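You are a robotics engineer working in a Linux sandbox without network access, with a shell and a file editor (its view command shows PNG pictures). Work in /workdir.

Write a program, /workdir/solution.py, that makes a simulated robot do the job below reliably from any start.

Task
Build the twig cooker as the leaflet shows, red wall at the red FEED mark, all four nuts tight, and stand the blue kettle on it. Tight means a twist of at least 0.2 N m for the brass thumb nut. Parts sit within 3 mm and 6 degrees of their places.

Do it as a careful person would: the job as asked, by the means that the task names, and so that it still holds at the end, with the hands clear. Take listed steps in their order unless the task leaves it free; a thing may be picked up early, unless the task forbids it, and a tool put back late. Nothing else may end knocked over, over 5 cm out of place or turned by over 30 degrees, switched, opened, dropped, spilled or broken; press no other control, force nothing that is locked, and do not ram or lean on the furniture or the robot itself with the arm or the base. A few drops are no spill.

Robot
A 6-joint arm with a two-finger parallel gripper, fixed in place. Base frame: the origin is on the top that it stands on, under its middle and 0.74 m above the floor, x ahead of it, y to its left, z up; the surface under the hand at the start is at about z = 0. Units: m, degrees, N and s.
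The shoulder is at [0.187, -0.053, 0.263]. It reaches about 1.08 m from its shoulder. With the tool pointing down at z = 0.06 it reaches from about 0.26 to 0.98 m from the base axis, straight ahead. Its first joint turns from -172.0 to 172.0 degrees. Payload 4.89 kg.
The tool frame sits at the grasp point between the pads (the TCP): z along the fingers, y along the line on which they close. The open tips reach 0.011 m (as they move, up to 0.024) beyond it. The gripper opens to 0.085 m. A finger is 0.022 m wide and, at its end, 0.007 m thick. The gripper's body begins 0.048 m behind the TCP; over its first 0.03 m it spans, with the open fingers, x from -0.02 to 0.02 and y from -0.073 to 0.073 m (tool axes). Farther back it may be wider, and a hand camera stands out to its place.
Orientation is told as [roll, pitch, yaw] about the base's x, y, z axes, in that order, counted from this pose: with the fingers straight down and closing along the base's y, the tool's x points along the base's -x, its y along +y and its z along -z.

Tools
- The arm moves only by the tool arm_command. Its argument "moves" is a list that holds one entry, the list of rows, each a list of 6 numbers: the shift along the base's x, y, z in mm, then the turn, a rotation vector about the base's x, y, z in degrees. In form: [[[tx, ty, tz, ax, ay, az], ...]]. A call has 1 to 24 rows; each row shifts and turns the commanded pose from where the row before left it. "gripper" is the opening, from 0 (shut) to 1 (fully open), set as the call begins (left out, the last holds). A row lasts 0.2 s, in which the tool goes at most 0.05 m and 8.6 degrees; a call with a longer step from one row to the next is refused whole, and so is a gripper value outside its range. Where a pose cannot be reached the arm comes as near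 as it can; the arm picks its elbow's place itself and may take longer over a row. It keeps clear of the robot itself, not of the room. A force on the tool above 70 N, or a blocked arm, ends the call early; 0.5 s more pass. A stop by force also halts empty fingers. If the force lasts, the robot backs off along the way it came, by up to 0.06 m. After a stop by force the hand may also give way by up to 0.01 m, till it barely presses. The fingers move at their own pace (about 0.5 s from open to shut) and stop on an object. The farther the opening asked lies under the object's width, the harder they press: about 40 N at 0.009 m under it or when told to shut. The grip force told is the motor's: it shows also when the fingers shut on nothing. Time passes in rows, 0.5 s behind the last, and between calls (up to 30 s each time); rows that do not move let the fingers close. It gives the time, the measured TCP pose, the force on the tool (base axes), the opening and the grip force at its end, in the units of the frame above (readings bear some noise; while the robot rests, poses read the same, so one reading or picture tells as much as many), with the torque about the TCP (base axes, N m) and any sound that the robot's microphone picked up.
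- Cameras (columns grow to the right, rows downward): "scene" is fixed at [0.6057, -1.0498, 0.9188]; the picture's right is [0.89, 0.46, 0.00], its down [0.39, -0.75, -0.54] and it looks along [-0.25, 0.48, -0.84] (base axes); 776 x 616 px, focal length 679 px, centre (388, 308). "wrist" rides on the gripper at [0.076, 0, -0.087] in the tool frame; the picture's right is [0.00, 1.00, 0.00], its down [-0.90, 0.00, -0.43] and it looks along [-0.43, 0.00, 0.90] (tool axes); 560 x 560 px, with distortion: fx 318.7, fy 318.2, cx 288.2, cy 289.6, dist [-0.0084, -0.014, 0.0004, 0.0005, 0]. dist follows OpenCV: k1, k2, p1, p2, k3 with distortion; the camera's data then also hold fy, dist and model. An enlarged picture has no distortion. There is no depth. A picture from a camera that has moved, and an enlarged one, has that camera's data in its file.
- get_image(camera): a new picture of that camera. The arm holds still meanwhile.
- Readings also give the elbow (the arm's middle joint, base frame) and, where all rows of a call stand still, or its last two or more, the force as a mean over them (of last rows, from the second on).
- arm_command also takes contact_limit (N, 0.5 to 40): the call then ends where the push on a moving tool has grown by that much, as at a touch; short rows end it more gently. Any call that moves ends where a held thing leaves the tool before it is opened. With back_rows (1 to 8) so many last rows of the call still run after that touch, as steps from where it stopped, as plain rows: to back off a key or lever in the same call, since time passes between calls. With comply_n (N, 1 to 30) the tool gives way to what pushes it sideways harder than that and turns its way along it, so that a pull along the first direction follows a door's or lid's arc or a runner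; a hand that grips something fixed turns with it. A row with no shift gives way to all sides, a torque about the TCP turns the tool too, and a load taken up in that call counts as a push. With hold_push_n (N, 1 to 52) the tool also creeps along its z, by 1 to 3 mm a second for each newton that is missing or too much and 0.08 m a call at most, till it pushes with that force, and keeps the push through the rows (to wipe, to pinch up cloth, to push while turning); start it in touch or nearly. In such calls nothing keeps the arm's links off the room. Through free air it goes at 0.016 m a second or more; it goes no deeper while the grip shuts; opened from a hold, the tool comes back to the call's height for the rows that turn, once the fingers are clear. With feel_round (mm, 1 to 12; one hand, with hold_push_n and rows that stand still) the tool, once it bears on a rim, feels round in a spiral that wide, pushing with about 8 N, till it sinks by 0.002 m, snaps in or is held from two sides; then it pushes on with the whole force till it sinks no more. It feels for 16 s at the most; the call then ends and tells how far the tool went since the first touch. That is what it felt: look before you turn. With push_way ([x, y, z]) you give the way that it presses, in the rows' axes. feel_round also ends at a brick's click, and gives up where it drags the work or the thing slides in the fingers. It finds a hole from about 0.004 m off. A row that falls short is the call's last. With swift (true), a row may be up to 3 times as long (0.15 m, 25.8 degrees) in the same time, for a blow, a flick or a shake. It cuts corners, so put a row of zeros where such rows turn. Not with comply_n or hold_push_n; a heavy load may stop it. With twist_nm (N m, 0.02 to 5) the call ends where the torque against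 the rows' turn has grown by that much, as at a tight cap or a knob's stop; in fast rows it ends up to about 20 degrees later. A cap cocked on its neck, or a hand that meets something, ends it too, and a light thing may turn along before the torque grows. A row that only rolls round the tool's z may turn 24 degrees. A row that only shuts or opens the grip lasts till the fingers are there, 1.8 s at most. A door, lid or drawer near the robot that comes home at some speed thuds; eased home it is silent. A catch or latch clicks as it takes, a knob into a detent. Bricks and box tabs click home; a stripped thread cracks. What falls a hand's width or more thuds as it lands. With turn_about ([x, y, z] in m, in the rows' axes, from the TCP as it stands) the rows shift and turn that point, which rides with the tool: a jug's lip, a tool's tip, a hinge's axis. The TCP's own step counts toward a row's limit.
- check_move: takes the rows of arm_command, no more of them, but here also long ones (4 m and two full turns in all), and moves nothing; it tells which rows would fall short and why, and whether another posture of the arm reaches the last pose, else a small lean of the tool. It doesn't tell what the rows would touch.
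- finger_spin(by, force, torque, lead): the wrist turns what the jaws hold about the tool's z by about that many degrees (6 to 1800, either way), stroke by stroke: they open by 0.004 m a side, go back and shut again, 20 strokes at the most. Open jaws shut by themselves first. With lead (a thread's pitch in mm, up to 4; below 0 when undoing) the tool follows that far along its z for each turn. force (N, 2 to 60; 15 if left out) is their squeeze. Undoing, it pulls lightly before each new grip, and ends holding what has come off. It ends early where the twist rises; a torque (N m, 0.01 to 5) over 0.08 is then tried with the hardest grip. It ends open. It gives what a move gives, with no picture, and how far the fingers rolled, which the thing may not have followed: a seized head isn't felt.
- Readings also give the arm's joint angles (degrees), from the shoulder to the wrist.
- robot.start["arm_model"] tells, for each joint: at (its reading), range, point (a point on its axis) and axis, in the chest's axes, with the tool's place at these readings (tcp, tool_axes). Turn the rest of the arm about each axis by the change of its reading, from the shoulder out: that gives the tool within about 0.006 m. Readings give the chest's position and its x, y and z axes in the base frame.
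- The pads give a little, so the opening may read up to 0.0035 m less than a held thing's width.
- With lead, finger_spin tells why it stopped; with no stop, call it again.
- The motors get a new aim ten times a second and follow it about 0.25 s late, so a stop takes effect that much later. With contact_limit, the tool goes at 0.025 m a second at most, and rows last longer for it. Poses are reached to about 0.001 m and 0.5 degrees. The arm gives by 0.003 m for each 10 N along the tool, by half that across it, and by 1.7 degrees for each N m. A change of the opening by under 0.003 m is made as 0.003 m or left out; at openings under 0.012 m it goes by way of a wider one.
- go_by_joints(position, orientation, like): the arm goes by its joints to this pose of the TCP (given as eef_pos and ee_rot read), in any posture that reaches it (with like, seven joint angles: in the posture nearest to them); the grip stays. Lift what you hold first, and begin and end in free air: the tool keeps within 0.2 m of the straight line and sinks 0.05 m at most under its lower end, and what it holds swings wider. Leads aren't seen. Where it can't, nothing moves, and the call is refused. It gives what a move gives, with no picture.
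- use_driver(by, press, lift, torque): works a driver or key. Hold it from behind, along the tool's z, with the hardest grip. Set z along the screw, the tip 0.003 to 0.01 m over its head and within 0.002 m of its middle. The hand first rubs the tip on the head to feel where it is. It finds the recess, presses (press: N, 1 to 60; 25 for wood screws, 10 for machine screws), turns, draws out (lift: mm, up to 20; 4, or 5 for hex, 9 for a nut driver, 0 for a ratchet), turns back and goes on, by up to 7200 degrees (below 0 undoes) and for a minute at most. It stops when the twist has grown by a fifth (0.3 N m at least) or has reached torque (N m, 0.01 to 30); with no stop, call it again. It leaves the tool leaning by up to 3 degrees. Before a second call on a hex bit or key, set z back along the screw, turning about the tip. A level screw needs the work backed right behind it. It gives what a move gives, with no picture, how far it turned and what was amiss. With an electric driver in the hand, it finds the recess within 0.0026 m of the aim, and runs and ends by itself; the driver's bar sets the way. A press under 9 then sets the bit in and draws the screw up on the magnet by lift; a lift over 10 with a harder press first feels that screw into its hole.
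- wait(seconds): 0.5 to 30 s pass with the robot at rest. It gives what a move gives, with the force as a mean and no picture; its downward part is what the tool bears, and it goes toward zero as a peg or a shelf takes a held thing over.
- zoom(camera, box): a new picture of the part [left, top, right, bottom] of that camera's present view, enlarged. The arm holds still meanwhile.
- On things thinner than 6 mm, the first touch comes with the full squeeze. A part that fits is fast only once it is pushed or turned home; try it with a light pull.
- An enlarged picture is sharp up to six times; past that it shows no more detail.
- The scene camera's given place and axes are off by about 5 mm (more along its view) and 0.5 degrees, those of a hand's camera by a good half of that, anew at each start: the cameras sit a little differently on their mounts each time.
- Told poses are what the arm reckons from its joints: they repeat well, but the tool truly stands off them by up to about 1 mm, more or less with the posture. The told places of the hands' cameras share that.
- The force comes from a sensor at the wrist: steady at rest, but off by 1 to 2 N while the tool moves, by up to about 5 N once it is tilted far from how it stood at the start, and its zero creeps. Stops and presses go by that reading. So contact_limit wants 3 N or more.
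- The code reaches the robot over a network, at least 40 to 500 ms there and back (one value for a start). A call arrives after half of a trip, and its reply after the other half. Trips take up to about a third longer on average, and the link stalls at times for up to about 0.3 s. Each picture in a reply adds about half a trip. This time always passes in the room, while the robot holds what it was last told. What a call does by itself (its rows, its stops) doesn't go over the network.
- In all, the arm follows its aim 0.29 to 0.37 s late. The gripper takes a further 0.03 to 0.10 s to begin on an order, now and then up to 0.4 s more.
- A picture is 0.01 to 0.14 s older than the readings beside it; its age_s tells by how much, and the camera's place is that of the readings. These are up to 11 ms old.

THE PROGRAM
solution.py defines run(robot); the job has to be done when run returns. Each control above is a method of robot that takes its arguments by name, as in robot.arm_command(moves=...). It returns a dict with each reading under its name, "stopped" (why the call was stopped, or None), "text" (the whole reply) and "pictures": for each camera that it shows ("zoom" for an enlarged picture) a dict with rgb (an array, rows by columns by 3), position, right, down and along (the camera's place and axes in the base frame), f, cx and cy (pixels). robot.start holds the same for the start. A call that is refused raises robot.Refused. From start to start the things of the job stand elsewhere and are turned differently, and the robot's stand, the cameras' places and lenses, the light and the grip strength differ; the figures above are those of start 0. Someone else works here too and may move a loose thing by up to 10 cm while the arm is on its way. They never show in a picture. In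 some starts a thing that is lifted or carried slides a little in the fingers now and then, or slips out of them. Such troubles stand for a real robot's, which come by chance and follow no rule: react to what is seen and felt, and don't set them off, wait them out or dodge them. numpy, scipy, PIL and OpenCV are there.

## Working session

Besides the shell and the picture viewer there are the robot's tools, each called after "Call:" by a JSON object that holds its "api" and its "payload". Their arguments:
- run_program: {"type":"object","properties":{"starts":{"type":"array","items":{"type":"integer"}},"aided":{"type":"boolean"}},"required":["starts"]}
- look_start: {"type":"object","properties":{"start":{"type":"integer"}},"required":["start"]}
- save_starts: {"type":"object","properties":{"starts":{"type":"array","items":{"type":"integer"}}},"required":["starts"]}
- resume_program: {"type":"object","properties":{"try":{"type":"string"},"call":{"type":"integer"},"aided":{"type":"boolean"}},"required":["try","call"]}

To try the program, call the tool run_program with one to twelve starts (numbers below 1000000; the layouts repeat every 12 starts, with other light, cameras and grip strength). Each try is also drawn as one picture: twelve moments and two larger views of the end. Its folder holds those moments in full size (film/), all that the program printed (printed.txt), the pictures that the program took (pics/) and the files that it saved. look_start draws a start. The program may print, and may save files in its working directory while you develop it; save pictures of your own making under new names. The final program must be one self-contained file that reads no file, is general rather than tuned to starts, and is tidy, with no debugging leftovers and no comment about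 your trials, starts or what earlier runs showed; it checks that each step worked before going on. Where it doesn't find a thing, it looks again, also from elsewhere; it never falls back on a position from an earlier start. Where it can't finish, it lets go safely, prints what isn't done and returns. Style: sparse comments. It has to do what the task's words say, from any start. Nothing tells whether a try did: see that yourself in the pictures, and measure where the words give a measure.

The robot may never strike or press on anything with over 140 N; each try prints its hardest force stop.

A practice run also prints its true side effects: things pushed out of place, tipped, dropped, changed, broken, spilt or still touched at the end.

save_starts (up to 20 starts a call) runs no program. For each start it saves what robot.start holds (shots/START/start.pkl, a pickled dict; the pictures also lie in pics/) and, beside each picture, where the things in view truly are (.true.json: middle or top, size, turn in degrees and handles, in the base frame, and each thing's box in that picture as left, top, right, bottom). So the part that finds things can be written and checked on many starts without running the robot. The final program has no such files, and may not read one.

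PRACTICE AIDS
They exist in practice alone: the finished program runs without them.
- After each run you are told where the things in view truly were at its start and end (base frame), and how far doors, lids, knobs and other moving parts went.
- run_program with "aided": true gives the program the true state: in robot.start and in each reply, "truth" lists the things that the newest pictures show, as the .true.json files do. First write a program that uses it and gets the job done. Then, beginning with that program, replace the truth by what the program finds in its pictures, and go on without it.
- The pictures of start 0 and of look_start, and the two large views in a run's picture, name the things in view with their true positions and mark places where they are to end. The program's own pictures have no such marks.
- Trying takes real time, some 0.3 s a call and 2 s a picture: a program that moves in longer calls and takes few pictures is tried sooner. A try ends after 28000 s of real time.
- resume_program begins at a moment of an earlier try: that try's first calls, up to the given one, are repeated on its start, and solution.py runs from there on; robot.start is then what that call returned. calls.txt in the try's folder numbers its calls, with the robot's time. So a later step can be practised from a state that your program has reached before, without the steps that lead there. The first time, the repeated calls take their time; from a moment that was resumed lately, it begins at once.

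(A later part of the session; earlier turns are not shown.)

```bash
cd /workdir && cat src/d_arm.py src/e_parts.py src/z_run.py && cat src/b_models.py
```

```text
SHOULDER = np.array([0.06, 0, 0.263])
MAST = -106.5  # past this angle of the first joint the forearm may meet the mast on the robot's stand


def wrist_of(T):
    """First joint, the axis of the arm's bends, and the way from the fourth joint to the fifth for a tool pose."""
    wrist = T[:3, 3] - 0.242 * T[:3, 2] - SHOULDER
    first = np.arctan2(wrist[1], wrist[0]) - np.arcsin(min(1, 0.134 / norm(wrist[:2])))
    side = np.array([-np.sin(first), np.cos(first), 0])
    out = np.cross(T[:3, 2], side)
    return first, side, out / norm(out)


def posture(T):
    """First joint, distance from shoulder to wrist, and last joint for a tool pose."""
    first, _, out = wrist_of(T)
    last = np.arctan2(T[:3, 1] @ out, -T[:3, 0] @ out)
    return np.degrees(first), norm(wrist_joints(T)[-1] - SHOULDER), np.degrees(last)


def wrist_joints(T):
    _, side, out = wrist_of(T)
    return T[:3, 3] - np.cumsum([0.242 * T[:3, 2], 0.1 * out, 0.134 * side], axis=0)


def in_reach(T):
    first, stretch, last = posture(T)
    radius = norm((wrist_joints(T)[0] - SHOULDER)[:2])
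    return first > MAST and 0.17 < stretch < 0.808 and abs(last) < 160 and radius > 0.255


def raised(T, height):
    """T lifted to that height, or as near as the arm stretches."""
    lifted = (moved(T, UP * lift) for lift in np.arange(height - T[2, 3], 0, -0.005))
    return next((A for A in lifted if posture(A)[1] < 0.81), T)


def swung(T, angle):
    return pose(*SHOULDER, angle) @ pose(*-SHOULDER) @ T


def eased(T, ends):
    """A pose on the way between two ends, kept off the mast and within the arm's stretch as well as they are."""
    (first, *firsts), (stretch, *stretches), _ = zip(*map(posture, [T, *ends]))
    inward = -T[:3, 3] * (1, 1, 0) / norm(T[:2, 3])
    return swung(moved(T, inward * max(0, stretch - max(0.81, *stretches))), max(0, min(MAST, *firsts) - first))


def to_polar(T):
    """Distance, bearing and height of the tool, its yaw counted the way that the last joint turns, and its lean."""
    axis = np.cross(-UP, T[:3, 2])
    lean = axis / (norm(axis) + 1e-12) * np.arccos(np.clip(-T[2, 2], -1, 1))
    yaw = yaw_of(inv(nudge(np.r_[0, 0, 0, lean])) @ T)
    first, _, last = posture(T)
    yaw += 360 * round((first - last - yaw) / 360)
    return np.r_[norm(T[:2, 3]), np.arctan2(T[1, 3], T[0, 3]), T[2, 3], yaw, apply(pose(yaw=-yaw), lean)]


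def from_polar(c):
    return pose(c[0] * np.cos(c[1]), c[0] * np.sin(c[1]), c[2], c[3]) @ nudge(np.r_[0, 0, 0, c[4:]]) @ DOWN


class Arm:
    def __init__(self, robot):
        self.robot, self.mount = robot, np.eye(4)
        self.note(robot.start)

    def note(self, reply):
        roll, pitch, yaw = reply['ee_rot']
        self.at = pose(*reply['eef_pos'], yaw, pitch, roll) @ DOWN
        self.reply, self.width = reply, reply['grip_width']
        return reply.get('stopped')

    def send(self, rows, **options):
        for i in range(0, len(rows), 24):
            stopped = self.note(self.robot.arm_command(moves=[np.array(rows[i:i + 24], float).tolist()], **options))
            log('send', len(rows[i:i + 24]), options, self.at[:3, 3], 'F', np.array(self.reply['wrist_force']), 'M', self.reply['torque'], 'w', self.width, 'stop', stopped)  # DEV
            if stopped:
                return stopped
        return None

    def rows_to(self, T, pace):
        a, b = to_polar(self.at), to_polar(T)
        d = b - a
        way, turn = norm([d[0], d[1] * max(a[0], b[0]), d[2]]), abs(d[3]) + np.degrees(norm(d[4:]))
        n = int(max(way / pace, turn / 7.5)) + 1
        while True:
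            steps = np.r_[0.5, np.ones(n), 0.5] if n > 2 else np.ones(n)
            path = [self.at] + [eased(from_polar(a + d * t), (self.at, T)) for t in np.cumsum(steps) / steps.sum()]
            rows = np.array([np.r_[(B - A)[:3, 3] * 1000, turn_between(A, B)] for A, B in zip(path, path[1:])])
            if n > 200 or (norm(rows.reshape(-1, 2, 3), axis=2) < (48, 8.4)).all():
                return rows
            n += 1

    def go(self, T, pace=0.035, **options):
        for _ in range(4):
            stopped = self.send(self.rows_to(T, pace), **options)
            if stopped:
                break
            if norm(self.at[:3, 3] - T[:3, 3]) < 0.005 and norm(turn_between(self.at, T)) < 2:
                return
        raise Trouble(f'the arm did not get to {T[:3, 3].round(3)}: {stopped}')

    def rise(self, height):
        """Goes up, and swings away from the mast."""
        while True:
            self.move(UP * max(0, height - self.at[2, 3]), 0.035)
            if posture(self.at)[0] > MAST + 3:
                return
            self.go(swung(self.at, 3))

    def travel(self, T, height, **options):
        """Up to height, across and down."""
        start, end = raised(self.at, height), raised(T, height)
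        if start[2, 3] > self.at[2, 3] + 0.003:
            self.go(start)
        self.go(end, **options)
        if end[2, 3] > T[2, 3] + 0.001:
            self.go(T)

    def shift(self, way, step, **options):
        n = int(np.ceil(norm(way) / step - 1e-6)) or 1
        return self.send([np.r_[np.array(way) * 1000 / n, 0, 0, 0]] * n, **options)

    def move(self, way, step):
        stopped = self.shift(way, step)
        if stopped:
            raise Trouble(stopped)

    def roll(self, angle, first=(0, 0, 0), sink=0.0, pace=23.5, **options):
        """Shifts by first while the fingers move, then turns about the tool's axis."""
        n = int(abs(angle) / pace) + 1
        rows = [np.r_[np.array(first) * 1000, 0, 0, 0]] * bool(np.any(first)) + [np.zeros(6)]
        return self.send(rows + [np.r_[0, 0, -sink * 1000 / n, self.at[:3, 2] * angle / n]] * n, **options)

    def line_up(self, T, point, within):
        """Brings a point that rides with the tool to its place, from above, so that the joints' play is taken up."""
        for tries in range(8):
            off, turn = apply(T, point) - apply(self.at, point), turn_between(self.at, T)
            if tries and norm(off[:2]) < within and norm(turn) < 0.35 and abs(off[2]) < 0.002:
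                break
            turn *= norm(turn) > 0.2
            off -= np.cross(np.radians(turn), self.at[:3, :3] @ point)
            gain = 1 if tries < 2 else 0.7
            first = np.r_[off * gain * 1000 + UP * 6, turn * gain]
            n = int(max(norm(first[:3]) / 30, norm(first[3:]) / 6)) + 1
            stopped = self.send([first / n] * n + [(0, 0, -2, 0, 0, 0)] * 3)
            if stopped:
                raise Trouble(stopped)
        log('lined up', tries, off * 1000, turn)  # DEV

    def grip(self, width):
        self.send([np.zeros(6)] * 2, gripper=float(np.clip(width / 0.085, 0, 1)))

    def look(self, points=None):
        """A picture from the hand, enlarged round the points."""
        box = [0, 0, 560, 560]
        if points is not None:
            q = apply(inv(self.at @ CAMERA), points)
            uv = np.clip(q[:, :2] / np.maximum(q[:, 2:], 0.01) * 319 + 289, 0, 560)
            half = np.clip(np.ptp(uv, axis=0).max() / 2 + 14, 60, 280)
            middle = np.clip((uv.min(0) + uv.max(0)) / 2, half, 560 - half)
            box = [int(v) for v in np.r_[middle - half, middle + half]]
        if box[2] - box[0] > 500:
            picture = self.robot.get_image(camera='wrist')['pictures']['wrist']
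        else:
            picture = self.robot.zoom(camera='wrist', box=box)['pictures']['zoom']
        keep(picture, self)  # DEV
        return View(picture, self.mount).past(self.at, hand_boxes(self.width)[:-2])

    def sight(self, point, distance, last=None, tip=0):
        """The handiest tool pose from which the camera sees the point from that far, the last joint near last."""
        last = posture(self.at)[2] if last is None else last
        bearing, options = np.degrees(np.arctan2(point[1], point[0] - 0.06)), []
        for lean in (0, 15, -15, 30, -30, 45):
            for turn in range(-150, 151, 15):
                T = pose(*point, bearing, -lean) @ pose(yaw=-15 - turn, pitch=-tip) @ DOWN
                T = T @ pose(pitch=-14) @ pose(z=-distance) @ pose(pitch=14) @ pose(*-CAMERA[:3, 3])
                if in_reach(T):
                    options.append((abs(lean) / 15 + abs(posture(T)[2] - last) / 50, T))
        if not options:
            raise Trouble(f'the camera cannot be brought over {point.round(2)}')
        return min(options, key=lambda option: option[0])[1]


@dataclass(eq=False)
class Part:
    name: str
    count: int
    edges: object          # outline where it waits
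    held: object           # outline in the fingers and in its place
    rest: float            # height of its underside where it waits
    period: float          # turn that leaves it looking the same
    boxes: np.ndarray
    width: float           # between the pads
    grasps: list
    unseen: float = 0      # how far it may slide in the fingers without the camera telling
    holder: tuple = ()     # boxes of what it waits in
    fallen: object = None  # outline when it has fallen over
    lies: tuple = ()       # its poses over a spot of the table after a fall
    alike: tuple = ()      # turns that leave it lying the same
    turning: tuple = ()    # grasps that turn it up again

    def between(self, width):
        return abs(width - self.width) < 0.0015 + self.width / 8

    def points(self, T):
        return apply(T, filled(self.boxes))

    def middle(self, T):
        return apply(T, self.boxes[0].mean(0))

    def covers(self, T, point):
        low, high = self.boxes[0]
        return (abs(apply(inv(T), point) - (low + high) / 2) < np.maximum((high - low) / 2, (0.015, 0.015, 0.1))).all()

    def outline(self, T):
        return self.fallen if has_fallen(T) else self.edges


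def grasps(spots, z, depth, leans=(0, 10, -10, 20, -20), rolls=(0,)):
    """Tool poses in a part's frame with the point (x, y, z) that deep between the pads; spots hold x, y and yaw."""
    return [pose(x, y, z, yaw, 0, roll) @ pose(pitch=-lean) @ DOWN @ pose(z=depth - 0.024)
            for x, y, yaw in spots for lean in leans for roll in rolls]


def across(step, x=0.0):
    return [(x, 0, yaw) for yaw in range(0, 360, step)]


def along_rim(radius, bearings):
    return [(*pose(yaw=a)[:2, 0] * radius, a + side) for a in bearings for side in (90, -90)]


POST = Part('post', 4, post_edges, held_post_edges, 0.012, 90, block(0.01, 0.01, 0, 0.1), 0.02,
            grasps(across(90), 0.085, 0.016, (0, 8, -8, 16, -16, 22, 28, 34, 40)),
            holder=np.r_[block(0.025, 0.025, -0.012, 0), block(0.003, 0.003, 0, 0.028)], fallen=fallen_post_edges,
            lies=[pose(z=z, pitch=-90) @ pose(z=-0.05) for z in (0.01, 0.022)] + [pose(), pose(z=0.012)],
            alike=[pose(), pose(z=0.1, roll=180)],
            turning=(grasps(across(180), 0.08, 0.001, (45, -45, 52, -52, 58, -58))
                     + grasps(across(180), 0.05, 0.004, (75, -75, 90, -90))))
PAN = Part('ash pan', 1, pan_edges, pan_rim_edges, 0, 10, block(0.055, 0.055, 0, 0.024), 0.003,
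           grasps(along_rim(0.056, range(0, 360, 15)), 0.016, 0.009, (0, 12, -12)))
GRATE = Part('grate', 1, grate_edges, grate_edges, 0, 180,
             np.r_[block(0.055, 0.055, 0, 0.009), block(0.014, 0.014, 0.009, 0.027)], 0.028,
             grasps(across(15), 0.02, 0.007))
WALL = Part('vented wall', 3, wall_edges, held_wall_edges, 0.01, 180, block(0.058, 0.001, 0, 0.099), 0.002,
            grasps(across(180), 0.085, 0.014, (0, 10, -10, 20, -20, 30, -30)), 0.025,
            holder=block(0.05, 0.025, -0.01, 0.021), fallen=fallen_wall_edges,
            lies=[pose(z=0.072, roll=34) @ pose(z=-0.0495), pose(z=0.01)])
FEED_WALL = Part('feed wall', 1, feed_wall_edges, held_wall_edges, 0.01, 180, WALL.boxes, 0.002,
                 WALL.grasps, 0.025, WALL.holder)
PLATE = Part('top plate', 1, plate_edges, near_plate_edges, 0, 90,
             np.r_[block(0.078, 0.078, 0, 0.003), block(0.044, 0.044, 0.003, 0.019)], 0.0055,
             grasps(along_rim(0.0438, range(45, 360, 90)), 0.012, 0.007, (0, 10, -10)))
UPSIDE_DOWN = pose(z=0.018, pitch=180)
NUT = Part('nut', 4, nut_edges, nut_edges, 0, 10, block(0.012, 0.012, 0, 0.0175), 0.025,
           grasps(across(15), 0.012, 0.007, (0,)) + grasps(across(30), 0.012, 0.005, (14, -14))
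           + grasps(across(30), 0.012, 0.002, (28, -28)),
           fallen=fallen_nut_edges,
           lies=[pose(z=0.012, pitch=-90) @ pose(z=-0.011), pose(z=0.0048, pitch=-53), UPSIDE_DOWN,
                 pose(), pose(z=0.01)],
           alike=[pose(yaw=yaw) for yaw in range(0, 180, 30)],
           turning=(grasps(across(180), 0.013, 0.002, (28, -28, 38, -38, 45, -45, 52, -52))
                    + grasps(across(180), 0.013, 0.004, (75, -75, 90, -90))
                    + [G @ pose(0.01) for G in grasps(across(180), 0.014, 0.003, (123,))]))
LOW_BAR = Part('bar with its notch up', 1, bar_edges, held_bar_edges, 0.01, 180, block(0.06, 0.0015, 0, 0.024), 0.003,
               grasps(across(180), 0.018, 0.006, (0, 10, -10)), 0.013, block(0.05, 0.025, -0.01, 0.008))
TOP_BAR = Part('bar with its notch down', 1, bar_edges, held_bar_edges, 0.01, 180, LOW_BAR.boxes, 0.003,
               grasps([(-0.021, 0, 180), (0.021, 0, 0)], 0.018, 0.006, (0, 10, -10)), 0.013, LOW_BAR.holder)
KETTLE = Part('kettle', 1, kettle_edges, kettle_edges, 0, 360,
              np.r_[block(0.05, 0.05, 0, 0.06), block(0.045, 0.007, 0.06, 0.119),
                    block(0.012, 0.007, 0.03, 0.062, 0.062)], 0.014,
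              grasps(across(180), 0.112, 0.016, (0, 10, -10, 20, -20, 30, -30), (0, 12, -12, 24, -24)))
BARS = (TOP_BAR, LOW_BAR)
# In the order of the search: parts that could pass for another one come before it.
KINDS = [(KETTLE,), (GRATE,), (PLATE,), (PAN,), (POST,), (FEED_WALL,), (WALL,), (NUT,), BARS]
PARTS = [part for kind in KINDS for part in kind]

HEARTH_BOXES = np.vstack([block(0.088, 0.099, 0, FLOOR, y=-0.011)]
                         + [block(0.003, 0.003, FLOOR, ROD_TOP, x, y) for x, y in RODS])
STAND = block(0.05, 0.215, 0.068, 0.102, 0.102)  # the front of the robot's own stand

# The leaflet's steps: the part, its place in the hearth's frame (x, y, z, yaw), and how deep it goes in.
STEPS = ([(POST, (x, y, FLOOR, 0), ROD_TOP - FLOOR) for x, y in RODS]
         + [(PAN, (0, 0, FLOOR, 0), 0), (GRATE, (0, 0, FLOOR + 0.018, 0), 0.007)]
         + [(WALL, (x, y, FLOOR, yaw), 0.1) for x, y, yaw in ((0, ROD, 0), (-ROD, 0, 90), (ROD, 0, 90))]
         + [(FEED_WALL, (0, -ROD, FLOOR, 0), 0.1), (PLATE, (0, 0, POST_TOP, 0), ROD_TOP - POST_TOP)]
         + [(NUT, (x, y, PLATE_TOP, 0), ROD_TOP - PLATE_TOP) for x, y in RODS]
         + [(LOW_BAR, (0, 0, 0.1225, 0), 0.008), (TOP_BAR, (0, 0, 0.1225, 90), 0.024), (KETTLE, (0, 0, 0.1465, 0), 0)])


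def run(robot):
    job = Job(robot)
    try:
        job.arm.rise(0.38)
        job.persist(job.measure_hearth)
        for step in STEPS:
            job.persist(job.install, *step)
        print('The cooker is built and the kettle stands on it.')
    except Exception as trouble:
        print(f'{trouble}. Not done:', ', '.join(part.name for part, _, _ in STEPS[len(job.built):]))
    try:
        job.withdraw()
    except (Trouble, robot.Refused) as trouble:
        print(f'Could not withdraw: {trouble}')
# Outlines. A row is a piece of edge: middle, run, outward direction, and the colour mix that is
# greater inside than outside (all zero: any contrast). They depend on the eye's place in the part's frame.

GREY, STEEL, RED, BRASS, BLUE, LIGHT, ANY = np.array(
    [(-0.7, 0, 0.7), (0, 0, 1), (0.45, -0.9, 0.45), (0, 0.7, -0.7), (-0.5, 0, 0.5), (0.8, 0.8, 0.4), (0, 0, 0)])
ROD, ROD_TOP, FLOOR, POST_TOP, PLATE_TOP = 0.065, 0.129, 0.012, 0.112, 0.1145
RODS = [(-ROD, ROD), (ROD, ROD), (ROD, -ROD), (-ROD, -ROD)]


def line(a, b, out, hue, n):
    a, b = np.array(a, float), np.array(b, float)
    return np.c_[a + np.outer((np.arange(n) + 0.5) / n, b - a), np.tile(np.r_[(b - a) / n, out, hue], (n, 1))]


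def ring(x, y, z, r, hue, n):
    a = (np.arange(n) + 0.5) * 2 * np.pi / n
    out = np.c_[np.cos(a), np.sin(a), 0 * a]
    return np.c_[out * r + (x, y, z), np.cross(UP, out) * 2 * np.pi * r / n, out, np.tile(hue, (n, 1))]


def rectangle(y, z, hx, hy, hue, nx, ny, part=0.9):
    sides = [line((-hx * part, y + s * hy, z), (hx * part, y + s * hy, z), (0, s, 0), hue, nx) for s in (1, -1)]
    ends = [line((s * hx, y - hy * part, z), (s * hx, y + hy * part, z), (s, 0, 0), hue, ny) for s in (1, -1)]
    return np.vstack(sides + ends)


def tube(a, b, r, hue, n, eye):
    a, b = np.array(a, float), np.array(b, float)
    out = np.cross(b - a, eye - a)
    out /= norm(out)
    return np.vstack([line(a + s * r * out, b + s * r * out, s * out, hue, n) for s in (1, -1)])


def facing(edges, eye):
    return ((eye - edges[:, :3]) * edges[:, 6:9]).sum(1) > 0


def lowered(edges, which, z):
    edges[which, 2] = z
    return edges


def turned(edges, T):
    return np.c_[apply(T, edges[:, :3]), edges[:, 3:6] @ T[:3, :3].T, edges[:, 6:9] @ T[:3, :3].T, edges[:, 9:]]


def posed(model, T):
    return lambda eye: turned(model(apply(inv(T), eye)), T)


def silhouette(solids, hue, eye):
    """The common outline of convex solids, each given by its corners."""
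    axes = np.linalg.svd([solids[0].mean(0) - eye])[2]

    def flat(points):
        q = (points - eye) @ axes.T
        return q[:, 1:] / q[:, :1]

    hulls, edges = [ConvexHull(flat(corners)) for corners in solids], []
    for corners, hull in zip(solids, hulls):
        for a, b in corners[hull.simplices]:
            out = np.cross(b - a, a - eye)
            out *= np.sign(out @ (a - corners.mean(0))) / norm(out)
            edges.append(line(a, b, out, hue, int(norm(b - a) / 0.004) + 1))
    edges = np.vstack(edges)
    depths = [(flat(edges[:, :3]) @ hull.equations[:, :2].T + hull.equations[:, 2]).max(1) for hull in hulls]
    return edges[np.min(depths, axis=0) > -1e-9]


def base_edges(eye):
    label = rectangle(-0.0931, FLOOR, 0.0452, 0.01315, RED, 20, 6)
    base = rectangle(-0.011, 0.01, 0.0881, 0.0991, GREY, 12, 12)
    return np.vstack([label, lowered(base, facing(base, eye), 0.005)])


def rod_edges(eye):
    edges = []
    for x, y in RODS:
        top = ring(x, y, 0.1287, 0.0021, STEEL, 12)
        far = (eye - (x, y, 0)) @ top[:, 6:9].T < -0.03
        edges += [tube((x, y, 0.119), (x, y, 0.127), 0.003, STEEL, 4, eye), top[far]]
    return np.vstack(edges)


def hearth_edges(eye):
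    return np.vstack([base_edges(eye), rod_edges(eye)])


def post_edges(eye):
    side = np.vstack([line((0.01, s * 0.0026, 0.1), (0.01, s * 0.009, 0.1), (1, 0, 0), STEEL, 2) for s in (1, -1)]
                     + [line((0.00325, -0.0025, 0.1), (0.00325, 0.0025, 0.1), (1, 0, 0), -STEEL, 2)])
    return np.vstack([turned(side, pose(yaw=a)) for a in (0, 90, 180, 270)])


def held_post_edges(eye):
    face = [line((0.01, y, 0.002), (0.01, y, 0.098), (0, np.sign(y), 0), ANY, n)
            for y, n in ((-0.01, 16), (0.01, 16), (-0.0016, 8), (0.0016, 8))]
    face += [line((0.01, s * 0.0024, z), (0.01, s * 0.0092, z), (0, 0, 1), ANY, 4) for s in (1, -1) for z in (0, 0.1)]
    face = turned(np.vstack(face), pose(yaw=90 * round(np.arctan2(eye[1], eye[0]) * 2 / np.pi)))
    return np.vstack([face, post_edges(eye)]) if eye[2] > 0.135 else face


def fallen_post_edges(eye):
    """A post with a side up."""
    strips = [rectangle(y, 0.01, 0.05, 0.0042, STEEL, 12, 2) for y in (-0.0058, 0.0058)]
    return turned(np.vstack(strips), pose(z=0.05, pitch=90))


def pan_edges(eye):
    rim = ring(0, 0, 0.024, 0.0577, GREY, 48)
    return lowered(rim, facing(rim, eye), 0)


def pan_rim_edges(eye):
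    return np.vstack([ring(0, 0, 0.024, 0.0577, ANY, 32), ring(0, 0, 0.024, 0.0547, -LIGHT, 40)])


def grate_edges(eye):
    holes = [ring(r * np.cos(a), r * np.sin(a), 0.009, 0.0042, -STEEL, 4)
             for n, r in ((14, 0.041), (8, 0.026)) for a in np.arange(n) * 2 * np.pi / n]
    return np.vstack([ring(0, 0, 0.009, 0.058, STEEL, 48)] + holes)


def sheet_edges(eye, hx, hy, top):
    """A sheet seen edge-on."""
    edges = [line((-hx * 0.9, s * hy, top), (hx * 0.9, s * hy, top), (0, s, 0), ANY, 20) for s in (1, -1)]
    if abs(eye[0]) > hx + 0.004:
        end = np.sign(eye[0]) * hx
        edges += [line((end, s * hy, 0), (end, s * hy, top), (0, s, 0), ANY, int(top / 0.02)) for s in (1, -1)]
    return np.vstack(edges)


def held_wall_edges(eye):
    return sheet_edges(eye, 0.0582, 0.00105, 0.099)


def held_bar_edges(eye):
    return sheet_edges(eye, 0.06, 0.0015, 0.024)


def wall_edges(eye):
    return rectangle(0, 0.099, 0.0582, 0.00105, STEEL, 20, 2)


def feed_wall_edges(eye):
    top = rectangle(0, 0.099, 0.0582, 0.00105, RED, 20, 2)
    if abs(eye[1]) < 0.1 * eye[2]:
        return lowered(top, facing(top, eye) & (top[:, 7] != 0), 0)
    ends = [line((s * 0.0582, 0, 0.03), (s * 0.0582, 0, 0.096), (s, 0, 0), RED, 8) for s in (1, -1)]
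    return np.vstack([top[top[:, 7] * eye[1] < 0], *ends])


def fallen_wall_edges(eye):
    ends = [line((s * 0.0582, 0, 0.005), (s * 0.0582, 0, 0.094), (s, 0, 0), GREY, 10) for s in (1, -1)]
    return np.vstack([line((-0.052, 0, 0), (0.052, 0, 0), (0, 0, -1), GREY, 12),
                      line((-0.052, 0, 0.0995), (0.052, 0, 0.0995), (0, 0, 1), STEEL, 12), *ends])


def plate_edges(eye):
    rim, flue = rectangle(0, 0.0022, 0.0781, 0.0781, GREY, 14, 14), ring(0, 0, 0, 0.0417, -GREY, 36)
    return np.vstack([lowered(rim, facing(rim, eye), 0), lowered(flue, facing(flue, eye), 0.019)])


def near_plate_edges(eye):
    rim, flue = rectangle(0, 0.0025, 0.078, 0.078, GREY, 14, 14), ring(0, 0, 0.0186, 0.04196, -LIGHT, 32)
    flue[facing(flue, eye), 9:] = ANY
    return np.vstack([lowered(rim, facing(rim, eye), 0), flue, ring(0, 0, 0.0186, 0.04585, LIGHT, 32)]
                     + [ring(x, y, 0.0025, 0.00376, ANY, 6) for x, y in RODS])


def closed_edges(eye):
    """The cooker with its top plate on, in the hearth's frame."""
    return turned(near_plate_edges(eye - UP * POST_TOP)[:-24], pose(z=POST_TOP))


def nut_edges(eye):
    rim = ring(0, 0, 0.018, 0.01196, BRASS, 24)
    return np.vstack([rim[(rim[:, 6:9] @ eye < 0.06 * eye[2])], ring(0, 0, 0.018, 0.00333, -BRASS, 12)])


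def fallen_nut_edges(eye):
    head = np.vstack([ring(0, 0, z, 0.0124, ANY, 20)[:, :3] for z in (0.008, 0.0174)])
    neck = np.vstack([ring(0, 0, z, 0.006, ANY, 20)[:, :3] for z in (0, 0.008)])
    edges, slant = [silhouette([head, neck], BRASS, eye)], (eye[2] - 0.009) / norm(eye)
    if abs(slant) > 0.4:
        edges.append(ring(0, 0, 0.018, 0.00333, -BRASS, 10) if slant > 0 else ring(0, 0, 0, 0.0041, -BRASS, 10))
    return np.vstack(edges)


def screwed_edges(eye):
    """The cooker with its nuts on, in the hearth's frame."""
    return np.vstack([turned(nut_edges(eye - (x, y, PLATE_TOP)), pose(x, y, PLATE_TOP)) for x, y in RODS])


def bar_edges(eye):
    return rectangle(0, 0.024, 0.06, 0.0015, STEEL, 20, 2)


def notch_up(view, T):
    """Whether a bar's upper edge has a gap in its middle."""
    x = np.linspace(-0.009, 0.009, 37)
    shade = view.sample(view.project(apply(T, np.c_[x, 0 * x, 0 * x + 0.024]))[None])[0].sum(1)
    even = np.linspace(shade[:5].mean(), shade[-5:].mean(), len(x))
    log('notch', (shade / even)[::2].round(1))  # DEV
    return bool(np.sort(abs(shade / even - 1))[-4] > 0.25)


def kettle_edges(eye):
    body = ring(0, 0, 0.043, 0.0525, BLUE, 40)
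    body[facing(body, eye), 9:] = ANY
    lid = ring(0, 0, 0.0643, 0.031, ANY, 20 if norm(eye) < 0.35 else 1)
    body = np.vstack([lowered(body, facing(body, eye), 0), lid])
    return np.vstack([body[~hidden(body[:, :3], eye, block(0.04, 0.008, 0.105, 0.119))],
                      tube((-0.021, 0, 0.112), (0.021, 0, 0.112), 0.0069, -STEEL, 8, eye),
                      tube((0.057, 0, 0.041), (0.067, 0, 0.055), 0.0055, BLUE, 4, eye)])
```

```bash
cd /workdir && cat src/c_vision.py src/dev.py dev/main.py mk.py mkfinal.py; ls runs 2>/dev/null | tail -20; ls
```

```text
class View:
    """A picture with its camera's pose, and with the things that hide part of it."""

    def __init__(self, picture, mount=np.eye(4)):
        rgb = picture['rgb']
        self.f, self.centre = picture['f'], np.array([picture['cx'], picture['cy']]) - 0.5
        if picture.get('dist') is not None:
            K = np.array([[self.f, 0, self.centre[0]], [0, self.f, self.centre[1]], [0, 0, 1]])
            told = K * [1, 1, 1]
            told[1, 1] = picture.get('fy', self.f)
            rgb = cv2.undistort(rgb, told, np.array(picture['dist'], float), None, K)
        self.rgb = rgb.astype(np.float32)
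        u, _, vt = np.linalg.svd(np.c_[picture['right'], picture['down'], picture['along']])
        self.told = np.eye(4)
        self.told[:3, :3], self.told[:3, 3] = u @ vt, picture['position']
        self.camera, self.blinds = self.told @ mount, []

    def past(self, T, boxes):
        view = copy.copy(self)
        view.blinds = self.blinds + [(inv(T), boxes)]
        return view

    def project(self, points, camera=None):
        camera = self.camera if camera is None else camera
        q = (points - camera[:3, 3]) @ camera[:3, :3]
        return q[..., :2] / np.maximum(q[..., 2:], 1e-3) * self.f + self.centre

    def sample(self, uv):
        uv = uv.astype(np.float32)
        return cv2.remap(self.rgb, uv[..., 0], uv[..., 1], cv2.INTER_LINEAR, borderMode=cv2.BORDER_REPLICATE)

    def sees(self, points):
        uv = self.project(points)
        seen = ((uv > 4) & (uv < np.array(self.rgb.shape[1::-1]) - 5)).all(-1)
        for back, boxes in self.blinds:
            seen &= ~hidden(apply(back, points), apply(back, self.camera[:3, 3]), boxes)
        return seen

    def outline(self, model, T):
        edges = model(apply(inv(T), self.camera[:3, 3]))
        return edges[self.sees(apply(T, edges[:, :3]))]

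    def match(self, edges, T, reach, steps):
        """For each piece of edge: the best step in the picture, its normal and weight, how far it was sought, and
        a millimetre in pixels. It is sought within reach, and no farther than the steps of the pose would move it."""
        points = apply(T, edges[:, :3])
        millimetre = self.f / 1000 / norm(points - self.camera[:3, 3], axis=1)
        uv, run, out = (self.project(apply(T, edges[:, :3] + d)) for d in (0, edges[:, 3:6] / 2, edges[:, 6:9] * 1e-4))
        run -= uv
        normal = run[:, ::-1] * (1, -1) / (norm(run, axis=1, keepdims=True) + 1e-9)
        normal *= np.sign(((out - uv) * normal).sum(1, keepdims=True))
        stepped = np.array([self.project(apply(T @ nudge(step), edges[:, :3])) for step in np.diag(steps)])
        play = norm(((stepped - uv) * normal).sum(2), axis=0)
        near = np.maximum(np.minimum(reach * 1000 * millimetre, play), 2)
        across, along = np.arange(-int(near.max()) - 5, int(near.max()) + 5.1, 0.5), np.linspace(-0.8, 0.8, 7)
        grid = uv[:, None, None] + across[:, None] * normal[:, None, None] + along[:, None, None] * run[:, None, None]
        profile = self.sample(grid.reshape(len(uv), -1, 2)).reshape(len(uv), len(along), -1, 3).mean(1)
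        slope = -2 * gaussian_filter1d(profile, 1.8, axis=1, order=1)
        step = np.where(edges[:, 9:].any(1)[:, None], (slope * edges[:, None, 9:]).sum(2), norm(slope, axis=2) * 0.7)
        peak = (step[:, 1:-1] >= step[:, :-2]) & (step[:, 1:-1] > step[:, 2:])
        j = (peak * step[:, 1:-1].clip(0) ** 0.5 * np.exp(-(across[1:-1] / near[:, None]) ** 2)).argmax(1) + 1
        a, b, c = (step[np.arange(len(j)), j + k] for k in (-1, 0, 1))
        shift = across[j] + np.clip((a - c) / np.minimum(a - 2 * b + c, -1e-6) / 4, -0.5, 0.5)
        return uv + normal * shift[:, None], normal, np.clip((b - 1) / 3, 0, 1), near, millimetre


def fit(views, model, T, spread, reach=0.004, mount=None):
    """Lays a model's edges on the pictures' edges. spread: how far each of the pose's six freedoms may be off.

    Gives the pose and the share of the outline that was met; with mount, also fits the camera's mount.
    """
    spread = np.r_[spread[:3], np.radians(spread[3:])]
    if mount is not None:
        spread = np.r_[spread, 0.003, 0.003, 0.005, 0.006, 0.006, 0.006]
    x, share = np.zeros(len(spread)), 0.0

    def misses(x):
        at, fix = T @ nudge(x * spread), None if mount is None else mount @ nudge((x * spread)[6:])
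        gaps = [(view.project(apply(at, points), None if fix is None else view.told @ fix) - uv) * normal
                for view, points, uv, normal, *_ in found]
        return np.vstack(gaps).sum(1)

    for k in (1, 1, 0.6, 0.35, 0.2, 0.1, 0.1):
        at, found = T @ nudge(x * spread), []
        for view in views:
            edges = view.outline(model, at)
            if len(edges):
                found.append((view, edges[:, :3], *view.match(edges, at, reach * k, spread[:6] * 2.5 * k)))
        if sum(len(f[1]) for f in found) < 8:
            return (T, 0.0) if mount is None else (T, 0.0, mount)
        weight, near, millimetre = (np.concatenate([f[i] for f in found]) for i in (4, 5, 6))
        for _ in range(3):
            r = misses(x)
            J = np.array([(misses(x + d) - r) / 1e-3 for d in np.eye(len(x)) * 1e-3]).T
            w = weight / ((near / 3) ** 2 + r ** 2)
            x -= np.linalg.solve(J.T * w @ J + np.eye(len(x)), J.T * w @ r + x)
        share = np.mean((abs(misses(x)) < np.maximum(1.5, 0.2 * millimetre)) & (weight > 0.2))
        if mount is not None:
            for view in views:
                view.camera = view.told @ mount @ nudge((x * spread)[6:])
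    at = T @ nudge(x * spread)
    return (at, share) if mount is None else (at, share, mount @ nudge((x * spread)[6:]))


import pickle, os, base64, warnings
warnings.simplefilter('ignore')
np.set_printoptions(precision=4, suppress=True, linewidth=200, legacy='1.25')
SHOTS = []
CALLS = [0, 0.0]
LOG = []


def log(*a):
    LOG.append(f'[{CALLS[0]} {CALLS[1]:.0f}s] ' + ' '.join(str(x) for x in a))


def show(T):
    return f'({T[0,3]*1000:.2f} {T[1,3]*1000:.2f} {T[2,3]*1000:.2f} | ' + ' '.join(f'{v:.2f}' for v in Rotation.from_matrix(T[:3, :3]).as_euler('xyz', degrees=True)) + ')'


def keep(picture, arm):
    d = {k: v for k, v in picture.items() if k != 'rgb'}
    SHOTS.append(dict(picture=d, mount=arm.mount, tool=arm.at, width=arm.width, call=CALLS[0], fits=[], jpg=cv2.imencode('.jpg', picture['rgb'], [cv2.IMWRITE_JPEG_QUALITY, 96, cv2.IMWRITE_JPEG_SAMPLING_FACTOR, 0x111111])[1]))


TRUTH = []
HALF = dict(post=0.05, pan=0.012, grate=0.0135, wall=0.0495, plate=0.0093, nut=0.009, bar=0.012, kettle=0.06)


def tag(name, T, share=None, note=''):
    for key, half in HALF.items():
        things = [t for t in TRUTH if key in t['name'] and key in name]
        if things:
            c = apply(T, (0.0105 * (key == 'kettle'), 0, half))
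            t = min(things, key=lambda t: norm(t['centre'] - c))
            note += f" TRUE {((t['centre'] - c) * 1000).round(1)} tilt {t['tilt']}"
    log('fit', name, show(T), share if share is None else round(share, 2), 'shot', len(SHOTS) - 1, note)
    if SHOTS:
        SHOTS[-1]['fits'].append((name, T, share))


class Counted:
    def __init__(self, robot):
        self._r = robot
        self.start, self.Refused = robot.start, robot.Refused

    def __getattr__(self, name):
        def call(**k):
            CALLS[0] += 1
            r = getattr(self._r, name)(**k)
            CALLS[1] = r.get('time_s', CALLS[1])
            if r.get('truth') is not None and r.get('pictures'):
                t = r['truth']
                if not TRUTH: log('truth format', str(t)[:300])
                if isinstance(t, dict): t = t.get('things') or [x for v in t.values() for x in (v['things'] if isinstance(v, dict) else v)]
                TRUTH[:] = [x for x in t if 'centre' in x and 'tilt' in x]
            extra = [l for l in r['text'].split('\n') if l.split(':')[0] not in KNOWN]
            if extra and name not in ('zoom', 'get_image', 'check_move'):
                log('   >>', name, ' | '.join(extra)[:600])
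            return r
        return call


KNOWN = {'time_s', 'eef_pos', 'ee_rot', 'wrist_force', 'torque', 'grip_width', 'gripper_force', 'joint angles', 'elbow', 'chest position', 'chest axes', "joints allow a turn about the tool's z of"}
STATES = {}


def checkpoint(job, k):
    log('CHECKPOINT', k)
    STATES[k] = pickle.dumps(dict(call=CALLS[0], mount=job.arm.mount, hearth=job.hearth, rack=job.rack, seen=[(p.name, T) for p, T in job.seen], loose=[(p.name, T) for p, T in job.loose], built=[(p.name, T) for p, T in job.built]))


def dump():
    pickle.dump(SHOTS, open('shots.pkl', 'wb'))
    pickle.dump(STATES, open('states.pkl', 'wb'))
    open('log.txt', 'w').write('\n'.join(LOG) + '\n')


def run(robot):
    import traceback
    robot = Counted(robot)
    try:
        job = Job(robot)
        first = 0
        if RESUME:
            first, s = RESUME[0], pickle.loads(base64.b64decode(RESUME[1]))
            by = {p.name: p for p in PARTS}
            CALLS[0], job.arm.mount, job.hearth = s['call'], s['mount'], s['hearth']
            job.rack = s.get('rack')
            job.seen = [(by[n], T) for n, T in s.get('seen', [])]
            job.loose, job.built = ([(by[n], T) for n, T in s[k]] for k in ('loose', 'built'))
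        else:
            job.arm.rise(0.38)
            job.persist(job.measure_hearth)
        HACK(job)
        for k in range(first, LAST):
            checkpoint(job, k)
            job.persist(job.install, *STEPS[k])
        checkpoint(job, LAST)
        AFTER(job)
    except Exception:
        log(traceback.format_exc())
        print(traceback.format_exc()[-120:])
    try:
        job.withdraw()
        job.arm.look()
        log('END', show(job.hearth), [(t['name'], t['centre'], t['yaw'], t['tilt']) for t in TRUTH])
    except Exception:
        log(traceback.format_exc())
    dump()


def HACK(job):
    pass


def AFTER(job):
    pass


"""mk.py LAST [RUN K]: development build; HACK=name adds dev/h_name.py"""
import sys,glob,pickle,base64,os
src=''.join(open(f).read() for f in ['src/a_geo.py','src/dev.py','src/b_models.py','src/c_vision.py','src/c_search.py','src/d_arm.py']+sorted(glob.glob('src/e_*.py')))
open('dev/cur.py','w').write(src)
if len(sys.argv)>1:
    res=None
    if len(sys.argv)>2:
        run=glob.glob(f'runs/{sys.argv[2]}*')[0]; k=int(sys.argv[3]); b=pickle.load(open(run+'/states.pkl','rb'))[k]
        res=(k,base64.b64encode(b).decode()); print(run,'call',pickle.loads(b)['call'])
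    hack=open(f"dev/h_{os.environ['HACK']}.py").read() if 'HACK' in os.environ else ''
    open('solution.py','w').write(src+f'RESUME, LAST = {res!r}, {sys.argv[1]}\n'+open('dev/main.py').read()+hack)
"""Clean build of solution.py from src/."""
import re
parts=[]
for name in 'a_geo b_models c_vision c_search d_arm e_parts e_z_job z_run'.split():
    parts.append(''.join(l for l in open(f'src/{name}.py') if not l.rstrip().endswith('# DEV')).strip('\n'))
open('solution.py','w').write('\n\n\n'.join(parts)+'\n')
024_start211
024_start212
024_start213
024_start214
024_start215
025_start300
025_start301
025_start302
025_start303
025_start304
025_start305
025_start306
025_start307
025_start308
025_start309
025_start310
025_start311
026_start300
027_start300
028_start300
dev
mk.py
mkfinal.py
mont.py
pics
runs
shots
solution.py
src
src_v1
src_v2
src_v3
src_v4
src_v5
start0
v
```

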